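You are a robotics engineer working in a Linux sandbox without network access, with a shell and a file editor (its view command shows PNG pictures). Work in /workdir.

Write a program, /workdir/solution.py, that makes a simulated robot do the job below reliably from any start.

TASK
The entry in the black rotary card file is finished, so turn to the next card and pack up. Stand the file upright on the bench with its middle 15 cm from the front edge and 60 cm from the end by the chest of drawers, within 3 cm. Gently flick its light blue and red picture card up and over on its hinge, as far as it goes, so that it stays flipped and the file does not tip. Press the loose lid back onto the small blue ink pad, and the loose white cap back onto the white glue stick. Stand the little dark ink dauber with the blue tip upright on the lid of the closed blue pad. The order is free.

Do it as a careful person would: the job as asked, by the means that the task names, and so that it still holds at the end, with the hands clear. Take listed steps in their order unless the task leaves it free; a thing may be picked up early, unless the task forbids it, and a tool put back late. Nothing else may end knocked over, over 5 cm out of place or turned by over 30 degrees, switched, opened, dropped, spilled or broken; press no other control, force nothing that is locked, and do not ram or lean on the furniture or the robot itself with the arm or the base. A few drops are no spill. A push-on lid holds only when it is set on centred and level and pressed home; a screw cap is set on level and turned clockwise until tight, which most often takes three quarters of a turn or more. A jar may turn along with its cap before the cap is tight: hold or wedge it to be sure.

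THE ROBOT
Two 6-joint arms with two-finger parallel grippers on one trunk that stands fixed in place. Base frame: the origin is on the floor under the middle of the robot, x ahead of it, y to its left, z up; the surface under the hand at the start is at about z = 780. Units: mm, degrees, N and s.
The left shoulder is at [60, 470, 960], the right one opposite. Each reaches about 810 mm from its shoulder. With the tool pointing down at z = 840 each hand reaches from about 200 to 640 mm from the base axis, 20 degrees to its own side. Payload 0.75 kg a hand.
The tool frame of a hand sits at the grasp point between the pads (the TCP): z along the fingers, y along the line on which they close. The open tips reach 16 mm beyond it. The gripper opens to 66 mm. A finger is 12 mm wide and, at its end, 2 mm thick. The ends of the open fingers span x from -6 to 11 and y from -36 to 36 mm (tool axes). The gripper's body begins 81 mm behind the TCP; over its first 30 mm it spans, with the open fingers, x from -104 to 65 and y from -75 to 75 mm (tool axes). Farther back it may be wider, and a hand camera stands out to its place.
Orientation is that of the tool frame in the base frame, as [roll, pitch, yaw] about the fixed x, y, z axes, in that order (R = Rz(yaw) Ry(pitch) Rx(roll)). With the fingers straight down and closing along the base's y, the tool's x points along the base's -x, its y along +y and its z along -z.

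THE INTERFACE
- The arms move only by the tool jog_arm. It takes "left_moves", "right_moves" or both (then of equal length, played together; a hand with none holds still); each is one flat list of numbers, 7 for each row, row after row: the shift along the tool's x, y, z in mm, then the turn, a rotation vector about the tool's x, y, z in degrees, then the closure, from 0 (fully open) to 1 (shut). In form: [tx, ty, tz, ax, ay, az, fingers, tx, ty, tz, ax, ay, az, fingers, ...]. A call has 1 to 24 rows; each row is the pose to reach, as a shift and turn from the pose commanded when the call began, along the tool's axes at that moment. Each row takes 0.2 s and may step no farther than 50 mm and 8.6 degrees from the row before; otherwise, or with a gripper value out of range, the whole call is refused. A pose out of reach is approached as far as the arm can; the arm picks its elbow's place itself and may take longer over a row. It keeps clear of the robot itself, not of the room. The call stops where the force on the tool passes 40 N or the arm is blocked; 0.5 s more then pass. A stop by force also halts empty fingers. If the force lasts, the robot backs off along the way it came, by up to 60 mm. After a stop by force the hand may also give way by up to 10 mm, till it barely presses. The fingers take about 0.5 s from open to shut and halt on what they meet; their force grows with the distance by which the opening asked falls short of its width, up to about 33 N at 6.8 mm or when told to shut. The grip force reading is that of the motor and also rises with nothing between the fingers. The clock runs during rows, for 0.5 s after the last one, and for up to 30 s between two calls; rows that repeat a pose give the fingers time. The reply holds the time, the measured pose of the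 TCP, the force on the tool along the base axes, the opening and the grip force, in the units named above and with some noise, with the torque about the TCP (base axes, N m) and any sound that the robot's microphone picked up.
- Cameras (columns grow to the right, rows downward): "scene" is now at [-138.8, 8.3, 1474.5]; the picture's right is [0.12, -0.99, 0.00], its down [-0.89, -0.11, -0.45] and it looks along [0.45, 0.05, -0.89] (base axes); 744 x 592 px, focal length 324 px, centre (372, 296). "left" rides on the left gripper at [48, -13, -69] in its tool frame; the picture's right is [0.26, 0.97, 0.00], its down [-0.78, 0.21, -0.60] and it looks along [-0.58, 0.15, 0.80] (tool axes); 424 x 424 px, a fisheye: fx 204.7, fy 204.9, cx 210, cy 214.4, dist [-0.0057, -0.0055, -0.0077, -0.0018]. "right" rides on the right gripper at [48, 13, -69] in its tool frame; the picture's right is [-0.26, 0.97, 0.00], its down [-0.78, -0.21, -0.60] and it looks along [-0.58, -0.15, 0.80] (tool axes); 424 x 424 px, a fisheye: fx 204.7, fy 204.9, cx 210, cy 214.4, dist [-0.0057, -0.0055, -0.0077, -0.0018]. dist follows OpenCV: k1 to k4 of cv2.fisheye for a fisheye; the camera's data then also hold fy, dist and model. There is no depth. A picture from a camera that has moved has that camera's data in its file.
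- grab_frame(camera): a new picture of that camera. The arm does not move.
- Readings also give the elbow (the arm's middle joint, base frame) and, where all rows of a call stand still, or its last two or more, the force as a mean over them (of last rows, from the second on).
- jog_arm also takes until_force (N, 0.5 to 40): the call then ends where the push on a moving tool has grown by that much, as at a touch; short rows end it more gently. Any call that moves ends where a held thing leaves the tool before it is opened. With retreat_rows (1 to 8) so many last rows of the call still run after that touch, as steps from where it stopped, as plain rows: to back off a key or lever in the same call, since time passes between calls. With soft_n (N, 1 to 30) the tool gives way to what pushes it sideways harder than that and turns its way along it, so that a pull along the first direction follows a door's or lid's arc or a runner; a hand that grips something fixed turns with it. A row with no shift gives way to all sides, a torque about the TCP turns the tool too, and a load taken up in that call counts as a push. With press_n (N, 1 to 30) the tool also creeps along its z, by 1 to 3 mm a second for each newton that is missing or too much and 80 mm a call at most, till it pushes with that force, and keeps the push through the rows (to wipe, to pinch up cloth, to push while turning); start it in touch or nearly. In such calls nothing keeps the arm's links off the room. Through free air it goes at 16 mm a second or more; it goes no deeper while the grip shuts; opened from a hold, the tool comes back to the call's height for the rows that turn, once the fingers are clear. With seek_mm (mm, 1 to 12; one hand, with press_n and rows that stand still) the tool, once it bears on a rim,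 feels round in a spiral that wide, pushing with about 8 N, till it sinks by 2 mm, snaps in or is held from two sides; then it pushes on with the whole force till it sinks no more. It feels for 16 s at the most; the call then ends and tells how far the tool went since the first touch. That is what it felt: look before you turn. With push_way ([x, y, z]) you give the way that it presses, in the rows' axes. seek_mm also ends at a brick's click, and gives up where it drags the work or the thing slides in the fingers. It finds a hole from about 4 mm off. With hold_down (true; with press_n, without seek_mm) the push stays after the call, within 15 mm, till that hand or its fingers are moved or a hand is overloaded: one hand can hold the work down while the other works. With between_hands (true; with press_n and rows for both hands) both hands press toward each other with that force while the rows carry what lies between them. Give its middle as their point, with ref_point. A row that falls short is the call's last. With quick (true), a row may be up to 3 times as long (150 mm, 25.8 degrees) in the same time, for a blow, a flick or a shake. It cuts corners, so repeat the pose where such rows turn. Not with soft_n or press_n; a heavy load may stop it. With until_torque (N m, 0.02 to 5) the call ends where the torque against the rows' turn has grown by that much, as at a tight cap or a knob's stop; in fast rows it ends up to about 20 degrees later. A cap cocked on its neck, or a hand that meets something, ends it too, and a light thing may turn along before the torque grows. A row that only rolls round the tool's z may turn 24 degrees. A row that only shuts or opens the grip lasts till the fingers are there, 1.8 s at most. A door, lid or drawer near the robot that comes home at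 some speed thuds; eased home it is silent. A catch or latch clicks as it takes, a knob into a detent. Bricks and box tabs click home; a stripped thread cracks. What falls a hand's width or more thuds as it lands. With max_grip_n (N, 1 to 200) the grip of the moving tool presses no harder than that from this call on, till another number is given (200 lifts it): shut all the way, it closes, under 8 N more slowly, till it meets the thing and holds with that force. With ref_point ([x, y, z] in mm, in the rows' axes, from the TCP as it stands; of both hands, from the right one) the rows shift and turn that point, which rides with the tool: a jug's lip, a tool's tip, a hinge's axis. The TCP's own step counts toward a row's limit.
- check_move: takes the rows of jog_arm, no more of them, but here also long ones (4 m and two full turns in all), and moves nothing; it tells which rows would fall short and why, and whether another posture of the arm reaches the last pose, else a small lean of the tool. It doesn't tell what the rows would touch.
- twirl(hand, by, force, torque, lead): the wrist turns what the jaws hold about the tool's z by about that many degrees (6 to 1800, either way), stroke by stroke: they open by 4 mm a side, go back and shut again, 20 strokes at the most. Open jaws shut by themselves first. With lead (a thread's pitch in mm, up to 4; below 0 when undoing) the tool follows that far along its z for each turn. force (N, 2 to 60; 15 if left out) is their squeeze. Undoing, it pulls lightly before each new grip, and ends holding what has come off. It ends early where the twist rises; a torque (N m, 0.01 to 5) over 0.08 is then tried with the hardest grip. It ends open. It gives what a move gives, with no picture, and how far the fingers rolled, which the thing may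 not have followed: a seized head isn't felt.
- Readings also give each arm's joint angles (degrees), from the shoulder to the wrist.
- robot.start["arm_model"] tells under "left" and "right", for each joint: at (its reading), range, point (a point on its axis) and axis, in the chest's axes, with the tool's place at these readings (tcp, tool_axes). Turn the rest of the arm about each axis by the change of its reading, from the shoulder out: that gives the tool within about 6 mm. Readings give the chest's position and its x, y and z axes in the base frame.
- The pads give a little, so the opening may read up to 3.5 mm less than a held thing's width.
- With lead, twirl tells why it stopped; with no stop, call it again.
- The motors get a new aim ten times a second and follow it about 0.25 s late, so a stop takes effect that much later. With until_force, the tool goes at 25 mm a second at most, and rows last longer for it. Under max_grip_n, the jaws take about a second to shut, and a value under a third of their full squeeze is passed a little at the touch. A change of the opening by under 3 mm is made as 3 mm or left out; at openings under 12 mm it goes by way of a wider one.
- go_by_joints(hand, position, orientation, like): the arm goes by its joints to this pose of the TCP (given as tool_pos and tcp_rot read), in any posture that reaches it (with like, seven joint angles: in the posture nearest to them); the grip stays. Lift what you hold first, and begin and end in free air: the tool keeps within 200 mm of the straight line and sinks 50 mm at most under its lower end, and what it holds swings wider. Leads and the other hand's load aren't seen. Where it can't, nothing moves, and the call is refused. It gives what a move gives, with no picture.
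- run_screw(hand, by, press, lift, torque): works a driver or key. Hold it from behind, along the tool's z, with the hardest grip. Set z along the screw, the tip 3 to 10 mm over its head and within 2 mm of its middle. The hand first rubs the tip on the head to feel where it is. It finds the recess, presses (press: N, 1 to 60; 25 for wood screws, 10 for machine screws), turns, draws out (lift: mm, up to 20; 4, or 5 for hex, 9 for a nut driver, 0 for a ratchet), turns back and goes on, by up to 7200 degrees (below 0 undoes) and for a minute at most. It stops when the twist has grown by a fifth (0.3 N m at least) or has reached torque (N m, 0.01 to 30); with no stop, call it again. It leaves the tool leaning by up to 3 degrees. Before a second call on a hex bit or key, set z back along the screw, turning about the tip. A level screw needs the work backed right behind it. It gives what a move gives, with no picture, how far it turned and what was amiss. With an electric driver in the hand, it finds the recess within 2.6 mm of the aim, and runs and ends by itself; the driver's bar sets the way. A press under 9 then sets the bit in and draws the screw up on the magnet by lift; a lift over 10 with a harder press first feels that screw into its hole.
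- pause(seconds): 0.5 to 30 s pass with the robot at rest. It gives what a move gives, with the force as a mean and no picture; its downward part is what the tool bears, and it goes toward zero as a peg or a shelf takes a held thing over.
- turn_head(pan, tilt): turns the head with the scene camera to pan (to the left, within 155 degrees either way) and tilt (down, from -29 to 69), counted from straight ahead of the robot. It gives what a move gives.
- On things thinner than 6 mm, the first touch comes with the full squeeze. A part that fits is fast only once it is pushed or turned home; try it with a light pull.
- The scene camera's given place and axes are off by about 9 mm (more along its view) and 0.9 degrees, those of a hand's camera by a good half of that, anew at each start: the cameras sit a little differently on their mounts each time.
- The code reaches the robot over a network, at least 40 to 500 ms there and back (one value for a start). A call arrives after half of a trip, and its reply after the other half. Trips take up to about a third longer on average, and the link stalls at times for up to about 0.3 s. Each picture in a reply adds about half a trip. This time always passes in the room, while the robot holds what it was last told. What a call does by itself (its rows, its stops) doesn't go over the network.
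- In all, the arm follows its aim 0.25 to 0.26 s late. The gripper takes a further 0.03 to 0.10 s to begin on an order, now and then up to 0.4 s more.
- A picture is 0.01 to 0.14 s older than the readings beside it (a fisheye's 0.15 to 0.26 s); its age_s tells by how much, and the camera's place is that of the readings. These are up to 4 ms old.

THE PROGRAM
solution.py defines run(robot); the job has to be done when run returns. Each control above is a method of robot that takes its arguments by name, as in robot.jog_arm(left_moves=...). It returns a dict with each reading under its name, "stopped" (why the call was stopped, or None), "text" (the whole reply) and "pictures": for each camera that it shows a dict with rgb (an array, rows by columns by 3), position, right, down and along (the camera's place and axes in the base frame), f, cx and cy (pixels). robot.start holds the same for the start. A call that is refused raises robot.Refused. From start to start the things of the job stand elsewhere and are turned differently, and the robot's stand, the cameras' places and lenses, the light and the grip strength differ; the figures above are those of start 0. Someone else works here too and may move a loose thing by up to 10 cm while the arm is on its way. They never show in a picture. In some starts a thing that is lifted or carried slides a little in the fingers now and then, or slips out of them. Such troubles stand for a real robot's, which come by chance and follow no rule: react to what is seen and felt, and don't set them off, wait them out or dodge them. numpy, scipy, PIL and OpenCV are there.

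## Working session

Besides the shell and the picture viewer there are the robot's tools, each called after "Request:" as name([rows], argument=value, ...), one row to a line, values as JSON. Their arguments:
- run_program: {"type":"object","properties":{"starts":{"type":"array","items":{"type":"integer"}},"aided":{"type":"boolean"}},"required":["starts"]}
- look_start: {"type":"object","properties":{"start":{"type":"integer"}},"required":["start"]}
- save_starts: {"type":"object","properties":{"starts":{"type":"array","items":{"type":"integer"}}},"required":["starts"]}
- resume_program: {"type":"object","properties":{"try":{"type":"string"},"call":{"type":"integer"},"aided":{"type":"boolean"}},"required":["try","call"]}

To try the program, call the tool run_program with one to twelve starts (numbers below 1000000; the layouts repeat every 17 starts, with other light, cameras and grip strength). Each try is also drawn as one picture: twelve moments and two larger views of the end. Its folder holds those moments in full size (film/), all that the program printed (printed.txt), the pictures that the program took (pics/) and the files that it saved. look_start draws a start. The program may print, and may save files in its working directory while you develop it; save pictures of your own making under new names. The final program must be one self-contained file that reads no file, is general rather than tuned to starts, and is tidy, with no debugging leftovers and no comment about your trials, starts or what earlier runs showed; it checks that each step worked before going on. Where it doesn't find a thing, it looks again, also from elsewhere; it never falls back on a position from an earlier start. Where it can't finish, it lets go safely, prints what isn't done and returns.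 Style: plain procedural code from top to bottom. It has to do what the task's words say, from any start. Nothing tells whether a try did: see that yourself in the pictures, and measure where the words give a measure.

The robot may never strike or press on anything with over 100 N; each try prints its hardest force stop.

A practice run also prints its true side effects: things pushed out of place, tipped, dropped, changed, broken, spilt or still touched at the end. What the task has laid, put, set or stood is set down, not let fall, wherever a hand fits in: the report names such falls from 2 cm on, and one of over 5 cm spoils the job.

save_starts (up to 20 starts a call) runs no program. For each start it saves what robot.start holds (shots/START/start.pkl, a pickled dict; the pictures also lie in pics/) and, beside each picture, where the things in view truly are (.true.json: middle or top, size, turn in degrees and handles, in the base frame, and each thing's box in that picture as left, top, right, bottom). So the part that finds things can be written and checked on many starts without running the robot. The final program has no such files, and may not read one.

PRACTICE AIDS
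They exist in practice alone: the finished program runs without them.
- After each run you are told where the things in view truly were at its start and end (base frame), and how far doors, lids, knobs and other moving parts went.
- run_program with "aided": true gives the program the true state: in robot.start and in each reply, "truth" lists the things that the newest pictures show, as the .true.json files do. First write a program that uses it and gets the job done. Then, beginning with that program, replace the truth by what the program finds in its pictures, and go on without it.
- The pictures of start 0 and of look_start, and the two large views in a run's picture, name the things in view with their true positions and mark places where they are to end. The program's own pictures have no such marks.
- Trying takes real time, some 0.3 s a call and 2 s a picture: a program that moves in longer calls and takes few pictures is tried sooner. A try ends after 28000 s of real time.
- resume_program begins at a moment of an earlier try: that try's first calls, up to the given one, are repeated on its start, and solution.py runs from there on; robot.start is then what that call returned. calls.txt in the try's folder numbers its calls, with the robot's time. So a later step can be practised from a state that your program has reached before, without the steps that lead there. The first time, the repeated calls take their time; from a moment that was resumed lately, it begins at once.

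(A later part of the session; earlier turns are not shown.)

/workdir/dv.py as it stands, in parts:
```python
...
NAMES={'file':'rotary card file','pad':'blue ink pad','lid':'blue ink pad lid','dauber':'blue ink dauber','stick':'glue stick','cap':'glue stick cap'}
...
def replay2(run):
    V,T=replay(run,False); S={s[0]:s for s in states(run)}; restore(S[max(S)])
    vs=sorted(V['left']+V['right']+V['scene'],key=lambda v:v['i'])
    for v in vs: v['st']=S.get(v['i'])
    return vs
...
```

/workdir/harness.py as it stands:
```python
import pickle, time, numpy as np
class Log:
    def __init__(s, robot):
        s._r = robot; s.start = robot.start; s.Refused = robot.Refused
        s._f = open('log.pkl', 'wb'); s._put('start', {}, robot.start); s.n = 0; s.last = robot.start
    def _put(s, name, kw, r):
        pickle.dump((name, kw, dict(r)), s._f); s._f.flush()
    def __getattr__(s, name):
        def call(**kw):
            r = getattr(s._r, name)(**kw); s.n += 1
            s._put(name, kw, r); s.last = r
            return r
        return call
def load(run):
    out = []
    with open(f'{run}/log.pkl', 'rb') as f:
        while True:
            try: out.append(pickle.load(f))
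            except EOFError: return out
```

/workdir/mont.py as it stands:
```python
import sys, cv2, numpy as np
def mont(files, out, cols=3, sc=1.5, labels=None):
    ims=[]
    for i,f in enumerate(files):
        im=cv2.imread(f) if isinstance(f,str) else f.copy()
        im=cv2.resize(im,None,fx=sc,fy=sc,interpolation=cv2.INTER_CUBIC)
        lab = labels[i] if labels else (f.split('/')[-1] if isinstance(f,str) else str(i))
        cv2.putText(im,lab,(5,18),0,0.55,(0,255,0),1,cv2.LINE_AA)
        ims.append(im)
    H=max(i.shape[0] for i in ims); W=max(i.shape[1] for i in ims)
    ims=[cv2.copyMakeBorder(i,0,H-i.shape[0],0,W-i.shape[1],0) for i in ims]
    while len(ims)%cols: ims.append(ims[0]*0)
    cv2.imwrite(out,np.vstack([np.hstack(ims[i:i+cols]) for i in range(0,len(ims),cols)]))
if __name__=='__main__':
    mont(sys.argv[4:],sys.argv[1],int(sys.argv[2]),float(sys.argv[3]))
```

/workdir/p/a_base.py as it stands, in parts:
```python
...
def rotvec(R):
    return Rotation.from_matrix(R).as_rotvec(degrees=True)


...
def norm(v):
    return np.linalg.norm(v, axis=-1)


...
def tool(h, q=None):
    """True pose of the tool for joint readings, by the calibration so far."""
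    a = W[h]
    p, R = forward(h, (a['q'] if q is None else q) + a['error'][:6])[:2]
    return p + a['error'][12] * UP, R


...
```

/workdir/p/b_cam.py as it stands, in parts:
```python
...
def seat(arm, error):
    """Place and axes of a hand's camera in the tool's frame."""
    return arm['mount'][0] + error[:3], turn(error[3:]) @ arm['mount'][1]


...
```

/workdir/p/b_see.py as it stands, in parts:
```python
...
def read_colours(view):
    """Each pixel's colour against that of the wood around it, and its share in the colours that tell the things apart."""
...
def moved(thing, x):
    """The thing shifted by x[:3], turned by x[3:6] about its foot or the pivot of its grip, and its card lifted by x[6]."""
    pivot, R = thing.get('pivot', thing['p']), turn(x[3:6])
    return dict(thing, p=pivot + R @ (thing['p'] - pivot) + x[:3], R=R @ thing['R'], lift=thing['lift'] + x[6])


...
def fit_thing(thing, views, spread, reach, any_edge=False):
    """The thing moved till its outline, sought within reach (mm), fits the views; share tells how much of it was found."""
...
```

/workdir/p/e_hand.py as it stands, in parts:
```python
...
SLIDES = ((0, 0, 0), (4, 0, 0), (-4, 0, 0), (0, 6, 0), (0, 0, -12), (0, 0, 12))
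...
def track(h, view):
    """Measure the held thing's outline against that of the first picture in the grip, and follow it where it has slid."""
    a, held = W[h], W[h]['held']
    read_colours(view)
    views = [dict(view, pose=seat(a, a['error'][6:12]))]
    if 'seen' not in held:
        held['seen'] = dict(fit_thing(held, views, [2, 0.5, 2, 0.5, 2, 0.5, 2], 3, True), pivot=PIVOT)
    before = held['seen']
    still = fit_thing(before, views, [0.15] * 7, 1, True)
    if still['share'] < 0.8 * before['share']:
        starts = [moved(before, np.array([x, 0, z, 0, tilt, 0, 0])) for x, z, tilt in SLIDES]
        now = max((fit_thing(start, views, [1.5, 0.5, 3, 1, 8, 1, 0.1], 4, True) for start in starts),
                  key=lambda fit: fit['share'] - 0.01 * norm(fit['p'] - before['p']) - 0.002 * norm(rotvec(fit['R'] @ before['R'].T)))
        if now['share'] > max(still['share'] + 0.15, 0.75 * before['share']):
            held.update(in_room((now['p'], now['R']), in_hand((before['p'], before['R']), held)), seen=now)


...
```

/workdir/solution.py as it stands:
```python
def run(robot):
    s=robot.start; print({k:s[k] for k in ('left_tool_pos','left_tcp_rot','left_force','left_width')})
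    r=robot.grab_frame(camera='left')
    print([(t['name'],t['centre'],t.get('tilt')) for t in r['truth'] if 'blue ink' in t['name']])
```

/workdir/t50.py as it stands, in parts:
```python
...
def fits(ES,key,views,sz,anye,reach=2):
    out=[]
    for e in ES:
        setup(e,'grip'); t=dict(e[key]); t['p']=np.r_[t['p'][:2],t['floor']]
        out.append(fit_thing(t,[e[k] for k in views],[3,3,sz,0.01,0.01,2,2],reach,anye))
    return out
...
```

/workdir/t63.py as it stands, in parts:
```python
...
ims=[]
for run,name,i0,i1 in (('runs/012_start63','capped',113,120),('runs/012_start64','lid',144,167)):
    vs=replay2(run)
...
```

```bash
cd /workdir; cat > t78.py <<'EOF'
from dv import *
import copy,os
np.set_printoptions(precision=1)
E=[]
for run in sorted(glob.glob('runs/01[0124]_start*')+glob.glob('runs/024*')):
    try: vs=[v for v in replay2(run) if v['st'] and v['hand']!='scene']
    except Exception as e: print(run,'skip'); continue
    cur=None
    for k,v in enumerate(vs):
        h=v['hand']; held=v['st'][3][h]['held']
        if not held or held['name']=='file': cur=None; continue
        if cur is None:
            cur=dict(run=run[5:],h=h,name=held['name'],held={k:copy.deepcopy(x) for k,x in held.items() if k!='seen'},arm={k:v['st'][3][h][k] for k in('mount','error')},views=[]); E.append(cur)
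        if len(cur['views'])<5:
            cur['views'].append(dict({k:v[k] for k in('rgb','f','fy','cx','cy','dist','hand','width')},tilt=v['T'][NAMES[held['name']]].get('tilt')))
e=copy.deepcopy([e for e in E if e['run']=='024_start3002' and e['name']=='dauber'][0]); e['run']='023_start3002'
for v,n in zip(e['views'],(185,187,191,193)): v['rgb']=cv2.imread(f'runs/023_start3002/pics/{n}_left.png')[...,::-1].copy(); v['tilt']=None
E.append(e); pickle.dump(E,open('holds.pkl','wb')); print(len(E))
EOF
python t78.py
cat > t79.py <<'EOF'
from dv import *
import copy
np.set_printoptions(precision=1)
def go(e,verbose=False):
    h=e['h']; W[h]=dict(e['arm'],held=copy.deepcopy(e['held'])); s=''; any_=False
    for v in e['views']:
        v=dict(v); b=copy.deepcopy(W[h]['held']); track(h,v); n=W[h]['held']
        ch=norm(n['p']-b['p'])>1e-6; any_|=ch
        s+=' t%s'%v['tilt']+(' [%s r%.0f]'%(n['p']-b['p'],rotvec(n['R']@b['R'].T)[1]) if ch else '')
    if any_ or any((v['tilt'] or 0)>4 for v in e['views']): print(e['run'],e['name'],s,flush=True)
if __name__=='__main__':
    for e in pickle.load(open('holds.pkl','rb'))[int(sys.argv[1])::2]: go(e)
EOF
(python t79.py 0 > a.txt & python t79.py 1 > b.txt; wait); cat a.txt b.txt | sort
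```

```text
162
010_start31 cap  t0 t0 t0 [[ 0.3 -0.1  0.4] r3] t0 t0
010_start33 lid  t0 t0 t0 t18 t15
011_start53 dauber  t5 t5 t4 t4
011_start57 cap  t0 t0 t0 t0 [[ 1.0 -0.0  0.7] r0] t1
011_start58 cap  t0 t0 t0 t0 t4 [[-2.6 -0.4  0.7] r-3]
011_start58 dauber  t0 t0 t1 [[-0.2 -0.1  0.7] r-1] t0 t1
012_start62 lid  t0 t0 t0 [[ 1.3 -0.2  0.4] r0] t0
012_start64 dauber  t0 t0 t1 t1 t6 [[-0.4  0.3 -0.8] r2]
012_start67 lid  t0 t0 t1 [[ 1.8 -0.0  3.3] r1] t0
012_start70 lid  t0 t1 t0 [[ 0.8 -0.1  1.1] r0] t0
012_start74 lid  t0 t0 t1 [[ 2.5  0.0  2.2] r2] t0 t1
012_start75 cap  t0 t0 t0 t0 [[ 0.0 -0.2  1.0] r3]
012_start84 cap  t0 t0 t1 t0 t2 [[ 1.0  0.4 -0.6] r-0]
014_start106 cap  t0 t0 t0 t0 t2 [[ 0.5  0.2 -0.4] r2]
014_start111 cap  t0 t0 t0 t0 t6 [[ 2.5  0.1 -1.0] r6]
014_start120 dauber  t1 t1 t1 [[ 0.3 -0.2  2.0] r-1] t1
014_start120 lid  t0 t0 t1 [[ 0.3 -0.1  4.2] r0] t0
```

```bash
cd /workdir; cat > t80.py <<'EOF'
from dv import *
import copy
np.set_printoptions(precision=1)
e=pickle.load(open('holds.pkl','rb'))[-1]; h=e['h']; rng=np.random.default_rng(0); ims=[]
for k in range(6):
    held=copy.deepcopy(e['held']); held['p']+=rng.normal(0,.5,3)*(k>0)
    W[h]=a=dict(e['arm'],held=held); V=[]
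    for v in e['views'][:4]:
        v=dict(v); read_colours(v); V.append([dict(v,pose=seat(a,a['error'][6:12]))])
    before=dict(fit_thing(held,V[0],[2,.5,2,.5,2,.5,2],3,True),pivot=PIVOT); print('ref %.2f'%before['share'],before['p']-held['p'])
    for views in V[2:]:
        still=fit_thing(before,views,[.15]*7,1,True)
        F=[fit_thing(moved(before,np.array([x,0,z,0,t,0,0])),views,[1.5,.5,3,1,8,1,.1],4,True) for x,z,t in SLIDES]
        print('  still %.2f'%still['share'],' '.join('%.2f(%.1f %.1f r%.0f)'%(f['share'],*(f['p']-before['p'])[::2],rotvec(f['R']@before['R'].T)[1]) for f in F))
EOF
python t80.py
```

```text
ref 0.95 [-0.9 -0.2 -0.4]
  still 0.85 0.85(0.4 -0.4 r2) 0.46(3.1 0.0 r-5) 0.95(-6.1 -0.1 r-12) 0.50(-1.9 5.6 r-5) 0.55(-7.4 -6.4 r-29) 0.90(0.4 0.2 r3)
  still 0.90 0.86(0.4 -0.1 r3) 0.70(4.6 -3.2 r8) 0.95(-6.1 0.1 r-12) 1.00(-0.1 1.4 r4) 0.50(-7.5 -6.4 r-30) 0.95(0.3 0.4 r3)
ref 0.89 [-1.0 -0.0 -0.7]
  still 0.85 0.85(0.5 -0.5 r2) 0.50(3.1 -0.1 r-5) 0.95(-6.2 -0.2 r-12) 0.85(-0.1 1.1 r3) 0.52(-7.3 -6.0 r-28) 0.86(0.4 0.0 r3)
  still 0.80 0.90(0.5 -0.3 r3) 0.74(4.6 -3.2 r8) 0.95(-6.2 0.0 r-12) 1.00(0.0 1.2 r4) 0.50(-7.4 -6.2 r-29) 1.00(0.4 0.3 r3)
ref 0.90 [-1.5 -0.5 -0.1]
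  still 0.85 0.90(0.3 -0.2 r2) 0.71(4.5 -3.1 r8) 0.95(-6.1 0.0 r-12) 0.89(-0.3 1.4 r3) 0.55(-7.5 -6.7 r-30) 0.90(0.2 0.4 r3)
  still 0.75 0.95(0.2 0.1 r3) 0.67(4.5 -3.1 r8) 0.89(-6.1 0.2 r-12) 0.95(-0.3 1.6 r4) 0.50(-7.5 -6.4 r-30) 1.00(0.2 0.6 r3)
ref 0.94 [-0.4 -0.0 -0.4]
  still 0.68 0.85(0.5 -0.6 r2) 0.38(3.3 0.2 r-4) 0.95(-6.1 -0.2 r-12) 0.89(-0.0 1.0 r3) 0.55(-7.3 -5.8 r-29) 0.86(0.5 -0.0 r3)
  still 0.84 0.90(0.6 -0.3 r3) 0.70(4.7 -3.3 r8) 1.00(-6.1 -0.0 r-12) 1.00(0.1 1.2 r4) 0.50(-7.4 -6.1 r-29) 0.90(0.5 0.2 r3)
ref 0.95 [ 0.3 -0.1  0.1]
  still 0.85 0.85(0.4 -0.4 r2) 0.74(4.6 -3.2 r8) 0.95(-6.1 -0.0 r-12) 0.44(-1.9 5.6 r-5) 0.57(-7.3 -6.1 r-29) 0.86(0.4 0.1 r3)
  still 0.90 0.86(0.5 -0.2 r3) 0.74(4.6 -3.2 r8) 0.95(-6.1 0.1 r-12) 1.05(-0.0 1.3 r4) 0.24(-2.6 -1.2 r-10) 0.95(0.4 0.4 r3)
ref 0.89 [-0.5 -0.1 -0.4]
  still 0.80 0.85(0.5 -0.5 r2) 0.50(3.1 0.0 r-4) 0.95(-6.1 -0.1 r-12) 0.85(-0.0 1.0 r3) 0.52(-7.3 -6.3 r-29) 0.86(0.5 0.0 r3)
  still 0.80 0.90(0.5 -0.3 r3) 0.78(4.6 -3.2 r8) 0.95(-6.2 0.1 r-12) 1.00(0.0 1.2 r4) 0.25(-3.2 -1.3 r-12) 0.95(0.4 0.3 r3)
```

```bash
cd /workdir; python - <<'EOF'
s=open('p/e_hand.py').read()
a=s.index("        starts = [moved(before"); b=s.index("        if now['share'] > max(still")
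s=s[:a]+'''        fits = [fit_thing(moved(before, np.array([x, 0, z, 0, tilt, 0, 0])), views, [1.5, 0.5, 3, 1, 8, 1, 0.1], 4, True)
                for x, z, tilt in SLIDES]
        best = max(fit['share'] for fit in fits)
        now = min((fit for fit in fits if fit['share'] > best - 0.18),
                  key=lambda fit: norm(fit['p'] - before['p']) + 0.2 * norm(rotvec(fit['R'] @ before['R'].T)))
'''+s[b:]
s=s.replace('''and follow it where it has slid."""''','''and follow the least slide that fits."""''')
open('p/e_hand.py','w').write(s)
EOF
cat >> t79.py <<'EOF'
    if sys.argv[1]=='0':
        e=pickle.load(open('holds.pkl','rb'))[-1]; rng=np.random.default_rng(0)
        for k in range(12):
            f=copy.deepcopy(e); f['held']['p']+=rng.normal(0,.5,3); go(f)
EOF
(python t79.py 0 > a.txt & python t79.py 1 > b.txt; wait); cat a.txt b.txt | sort; sed -n '/^def track/,/^def observe/p' p/e_hand.py
```

```text
010_start33 lid  t0 t0 t0 t18 t15
011_start53 dauber  t5 t5 t4 t4
011_start57 cap  t0 t0 t0 t0 [[ 0.9 -0.0  0.7] r0] t1
011_start58 cap  t0 t0 t0 t0 t4 [[-2.3 -0.4  0.2] r-3]
011_start58 dauber  t0 t0 t1 [[-0.2 -0.1  0.7] r-1] t0 t1
012_start62 lid  t0 t0 t0 [[ 1.3 -0.2  0.4] r0] t0
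012_start64 dauber  t0 t0 t1 t1 t6 [[-0.4  0.3 -0.8] r2]
012_start67 lid  t0 t0 t1 t0 [[ 2.1 -0.1  2.6] r1]
012_start70 lid  t0 t1 t0 [[ 0.8 -0.1  1.1] r0] t0
012_start74 lid  t0 t0 t1 [[ 1.8 -0.0 -0.0] r-3] t0 t1
012_start84 cap  t0 t0 t1 t0 t2 [[ 0.1  0.2  0.7] r-0]
014_start111 cap  t0 t0 t0 t0 t6 [[ 1.9 -0.2 -0.0] r6]
014_start120 dauber  t1 t1 t1 [[ 0.3 -0.2  2.0] r-1] t1
014_start120 lid  t0 t0 t1 [[ 0.2 -0.1  0.8] r-4] t0
023_start3002 dauber  tNone tNone tNone [[ 0.3 -0.1 -0.2] r2] tNone
023_start3002 dauber  tNone tNone tNone [[ 0.4  0.0  0.1] r3] tNone
023_start3002 dauber  tNone tNone tNone [[ 0.5  0.1 -0.1] r3] tNone
def track(h, view):
    """Measure the held thing's outline against that of the first picture in the grip, and follow the least slide that fits."""
    a, held = W[h], W[h]['held']
    read_colours(view)
    views = [dict(view, pose=seat(a, a['error'][6:12]))]
    if 'seen' not in held:
        held['seen'] = dict(fit_thing(held, views, [2, 0.5, 2, 0.5, 2, 0.5, 2], 3, True), pivot=PIVOT)
    before = held['seen']
    still = fit_thing(before, views, [0.15] * 7, 1, True)
    if still['share'] < 0.8 * before['share']:
        fits = [fit_thing(moved(before, np.array([x, 0, z, 0, tilt, 0, 0])), views, [1.5, 0.5, 3, 1, 8, 1, 0.1], 4, True)
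                for x, z, tilt in SLIDES]
        best = max(fit['share'] for fit in fits)
        now = min((fit for fit in fits if fit['share'] > best - 0.18),
                  key=lambda fit: norm(fit['p'] - before['p']) + 0.2 * norm(rotvec(fit['R'] @ before['R'].T)))
        if now['share'] > max(still['share'] + 0.15, 0.75 * before['share']):
            held.update(in_room((now['p'], now['R']), in_hand((before['p'], before['R']), held)), seen=now)


def observe(h):
```

```bash
cd /workdir; cat > t81.py <<'EOF'
from dv import *
np.set_printoptions(precision=1)
for run in ['012_start62','012_start67','012_start74','014_start120','012_start63','014_start102']:
    s=''
    for v in replay2('runs/'+run):
        if not v['st'] or v['hand']=='scene': continue
        h=v['hand']; held=v['st'][3][h]['held']
        if held and held['name']=='lid':
            p,R=tool(h,v['q']); s+=' '+str((np.array(v['T'][NAMES['lid']]['centre'])-p)@R)
    print(run,s)
EOF
python t81.py
```

```text
012_start62  [ 5.0 -2.9 14.5] [ 4.6 -3.0 14.4] [  5.8   3.0  16.4] [  6.8   2.6  16.7]
012_start67  [ 3.2 -2.2 16.2] [ 2.9 -1.8 15.4] [ 5.9 -0.8 18.4] [ 5.6 -1.1 18.0]
012_start74  [-2.2 -2.4 15.2] [-2.0 -2.3 14.8] [  6.4   1.6  17.5] [  6.1   1.5  17.5] [-0.4  0.2 18.6] [  6.4   1.9  17.2]
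014_start120  [  1.8   4.2  13.5] [  2.1   3.7  12.5] [  1.6   6.2  17.6] [  1.7   6.4  17.5]
012_start63  [-0.1  3.8 12.4] [-0.6  4.2 12.2] [-1.3  4.4 12.1] [-1.1  3.8 12.4]
014_start102  [  1.0   5.7  15.8] [  0.2   6.0  15.0] [  0.5   5.6  15.3] [  0.9   5.9  15.7]
```

```bash
cd /workdir; python - <<'EOF'
s=open('p/e_hand.py').read()
a=s.index("        best = max(fit['share']"); b=s.index("        if now['share'] > max(still")
s=s[:a]+'''        now = max(fits, key=lambda fit: fit['share'] - 0.01 * norm(fit['p'] - before['p'])
                  - 0.013 * norm(rotvec(fit['R'] @ before['R'].T)))
'''+s[b:]
s=s.replace('''and follow the least slide that fits."""''','''and follow it where it has slid."""''')
open('p/e_hand.py','w').write(s)
EOF
sed -i 's/range(12)/range(30)/' t79.py; (python t79.py 0 > a.txt & python t79.py 1 > b.txt; wait); cat a.txt b.txt | sort | cut -c1-90; sed -n 28,62p runs/023_start7006/calls.txt | awk '{printf "%s:%s%s ",$1,$2,($4=="jog_arm"?"":"*")}'; grep -c . runs/023_start7006/calls.txt; grep -i stop runs/023_start7006/calls.txt | head
```

```text
010_start31 cap  t0 t0 t0 [[ 0.3 -0.1  0.4] r3] t0 t0
010_start33 lid  t0 t0 t0 t18 t15
011_start53 dauber  t5 t5 t4 t4
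011_start57 cap  t0 t0 t0 t0 [[ 1.0 -0.0  0.7] r0] t1
011_start58 cap  t0 t0 t0 t0 t4 [[-2.6 -0.4  0.7] r-3]
011_start58 dauber  t0 t0 t1 [[-0.2 -0.1  0.7] r-1] t0 t1
012_start62 lid  t0 t0 t0 [[ 1.3 -0.2  0.4] r0] t0
012_start64 dauber  t0 t0 t1 t1 t6 [[-1.8  0.3  0.1] r-0]
012_start67 lid  t0 t0 t1 [[ 1.8 -0.0  3.3] r1] t0
012_start70 lid  t0 t1 t0 [[ 0.8 -0.1  1.1] r0] t0
012_start74 lid  t0 t0 t1 [[ 2.5  0.0  2.2] r2] t0 t1
012_start75 cap  t0 t0 t0 t0 [[ 0.0 -0.2  1.0] r3]
012_start84 cap  t0 t0 t1 t0 t2 [[ 1.0  0.4 -0.6] r-0]
014_start106 cap  t0 t0 t0 t0 t2 [[ 0.5  0.2 -0.4] r2]
014_start111 cap  t0 t0 t0 t0 t6 [[ 2.5  0.1 -1.0] r6]
014_start120 dauber  t1 t1 t1 [[ 0.3 -0.2  2.0] r-1] t1
014_start120 lid  t0 t0 t1 [[ 0.3 -0.1  4.2] r0] t0
023_start3002 dauber  tNone tNone tNone [[ 0.0  0.3  1.0] r3] tNone
023_start3002 dauber  tNone tNone tNone [[ 0.1  0.3  0.9] r3] tNone
023_start3002 dauber  tNone tNone tNone [[ 0.2 -0.2 -0.1] r3] tNone
023_start3002 dauber  tNone tNone tNone [[ 0.3 -0.1 -0.2] r2] tNone
023_start3002 dauber  tNone tNone tNone [[ 0.3 -0.1 -0.2] r2] tNone
023_start3002 dauber  tNone tNone tNone [[ 0.3 -0.2 -0.1] r3] tNone
023_start3002 dauber  tNone tNone tNone [[ 0.4  0.0  0.1] r3] tNone
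023_start3002 dauber  tNone tNone tNone [[ 0.4 -0.1 -0.3] r2] tNone
023_start3002 dauber  tNone tNone tNone [[ 0.5  0.0 -0.4] r2] tNone
023_start3002 dauber  tNone tNone tNone [[ 0.5  0.0 -0.5] r2] tNone
023_start3002 dauber  tNone tNone tNone [[ 0.6  0.1 -0.1] r3] tNone
023_start3002 dauber  tNone tNone tNone [[-0.2  0.0  1.3] r4] tNone
023_start3002 dauber  tNone tNone tNone [[-0.4 -0.1  1.6] r4] tNone
023_start3002 dauber  tNone tNone tNone tNone [[ 0.0  0.2  1.1] r4]
023_start3002 dauber  tNone tNone tNone tNone [[ 0.4 -0.1 -0.1] r3]
28:68.2 29:68.3* 30:73.6 31:73.7* 32:78.0 33:78.1* 34:113.6 35:119.1 36:124.5 37:127.1 38:127.3* 39:130.1 40:130.2* 41:132.1 42:133.5 43:135.0 44:136.8 45:138.4 46:138.5* 47:140.9 48:141.0* 49:146.8 50:150.4 51:151.6 52:153.5 53:156.4 54:158.8 55:161.0 56:162.8 57:164.4 58:166.1 59:167.5 60:169.5 61:170.9 62:173.4 201
```

```bash
cd /workdir; python - <<'EOF'
import glob,json,numpy as np,cv2
from mont import mont
d='runs/023_start7006/'
c=[l.split()[0] for l in open(d+'calls.txt') if 'grab' in l]
p=sorted(glob.glob(d+'pics/*.png'))[3:]
sel=[(a,b) for a,b in zip(c,p) if 38<=int(a)<=92]
print([(a,np.round(json.load(open(b[:-3]+'json'))['position']).tolist()) for a,b in sel])
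mont([b for a,b in sel][:12],'v/chk.png',6,0.5,[a for a,b in sel])
EOF
sed -n 62,92p runs/023_start7006/calls.txt | awk '{printf "%s:%s%s ",$1,$2,($4=="jog_arm"?"":"*")}'
```

```text
[('38', [534.0, -209.0, 982.0]), ('40', [576.0, -236.0, 964.0]), ('46', [577.0, -236.0, 941.0]), ('48', [579.0, -234.0, 953.0]), ('68', [331.0, 62.0, 975.0]), ('70', [306.0, 88.0, 958.0]), ('76', [305.0, 89.0, 935.0]), ('78', [305.0, 88.0, 948.0]), ('80', [338.0, 82.0, 953.0]), ('90', [366.0, 56.0, 972.0])]
62:173.4 63:175.4 64:181.3 65:186.7 66:189.9 67:195.0 68:195.1* 69:198.3 70:198.4* 71:200.3 72:201.8 73:203.4 74:205.2 75:206.8 76:206.9* 77:209.2 78:209.3* 79:211.5 80:211.6* 81:213.7 82:215.3 83:216.8 84:218.2 85:220.1 86:221.5 87:223.9 88:226.0 89:227.6 90:227.7* 91:234.7 92:238.5 
```

View /workdir/v/chk.png

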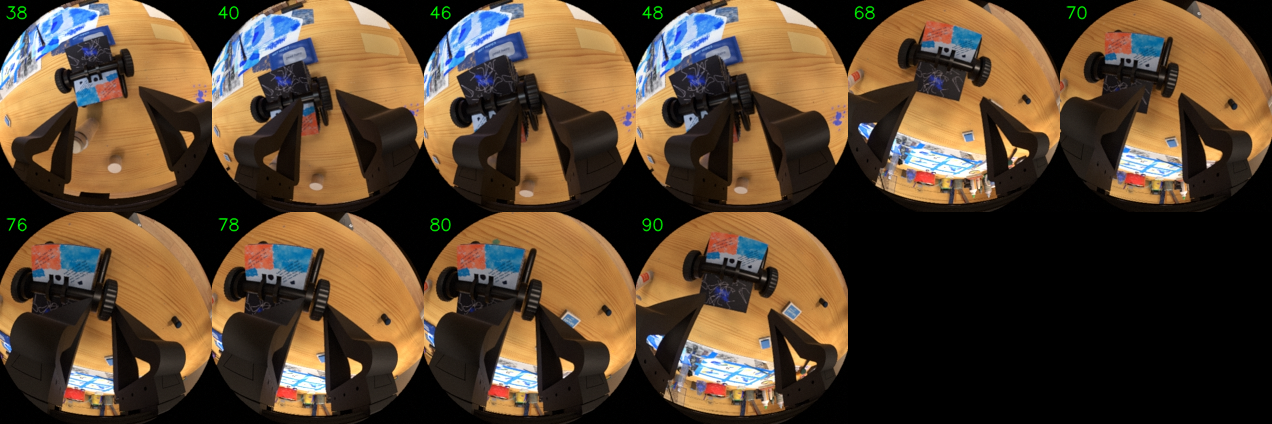

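```bash
cd /workdir; cat p/*.py > solution.py; python -c "import solution"; mkdir -p old/p032; cp p/*.py old/p032/; cp solution.py old/solution_032.py; diff old/solution_022.py solution.py; python -c "print([s%17 for s in [9001,10002,11003,12004,13005,14006,15007,16008,17009,18010,19011,20012]])"
```

```text
1183,1185c1183,1186
<         starts = [moved(before, np.array([x, 0, z, 0, tilt, 0, 0])) for x, z, tilt in SLIDES]
<         now = max((fit_thing(start, views, [1.5, 0.5, 3, 1, 8, 1, 0.1], 4, True) for start in starts),
<                   key=lambda fit: fit['share'] - 0.01 * norm(fit['p'] - before['p']) - 0.002 * norm(rotvec(fit['R'] @ before['R'].T)))
---
>         fits = [fit_thing(moved(before, np.array([x, 0, z, 0, tilt, 0, 0])), views, [1.5, 0.5, 3, 1, 8, 1, 0.1], 4, True)
>                 for x, z, tilt in SLIDES]
>         now = max(fits, key=lambda fit: fit['share'] - 0.01 * norm(fit['p'] - before['p'])
>                   - 0.013 * norm(rotvec(fit['R'] @ before['R'].T)))
1301c1302
<     """Open the fingers a little and draw them up; what they held now stands on this floor."""
---
>     """Open the fingers a little and draw them up, slowly in case one clings; what they held now stands on this floor."""
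1309c1310,1311
<     move(h, *raised(tool(h), 40), step=20)
---
>     move(h, *raised(tool(h), 24), step=2.5)
>     move(h, *raised(tool(h), 16), step=20)
[8, 6, 4, 2, 0, 15, 13, 11, 9, 7, 5, 3]
```

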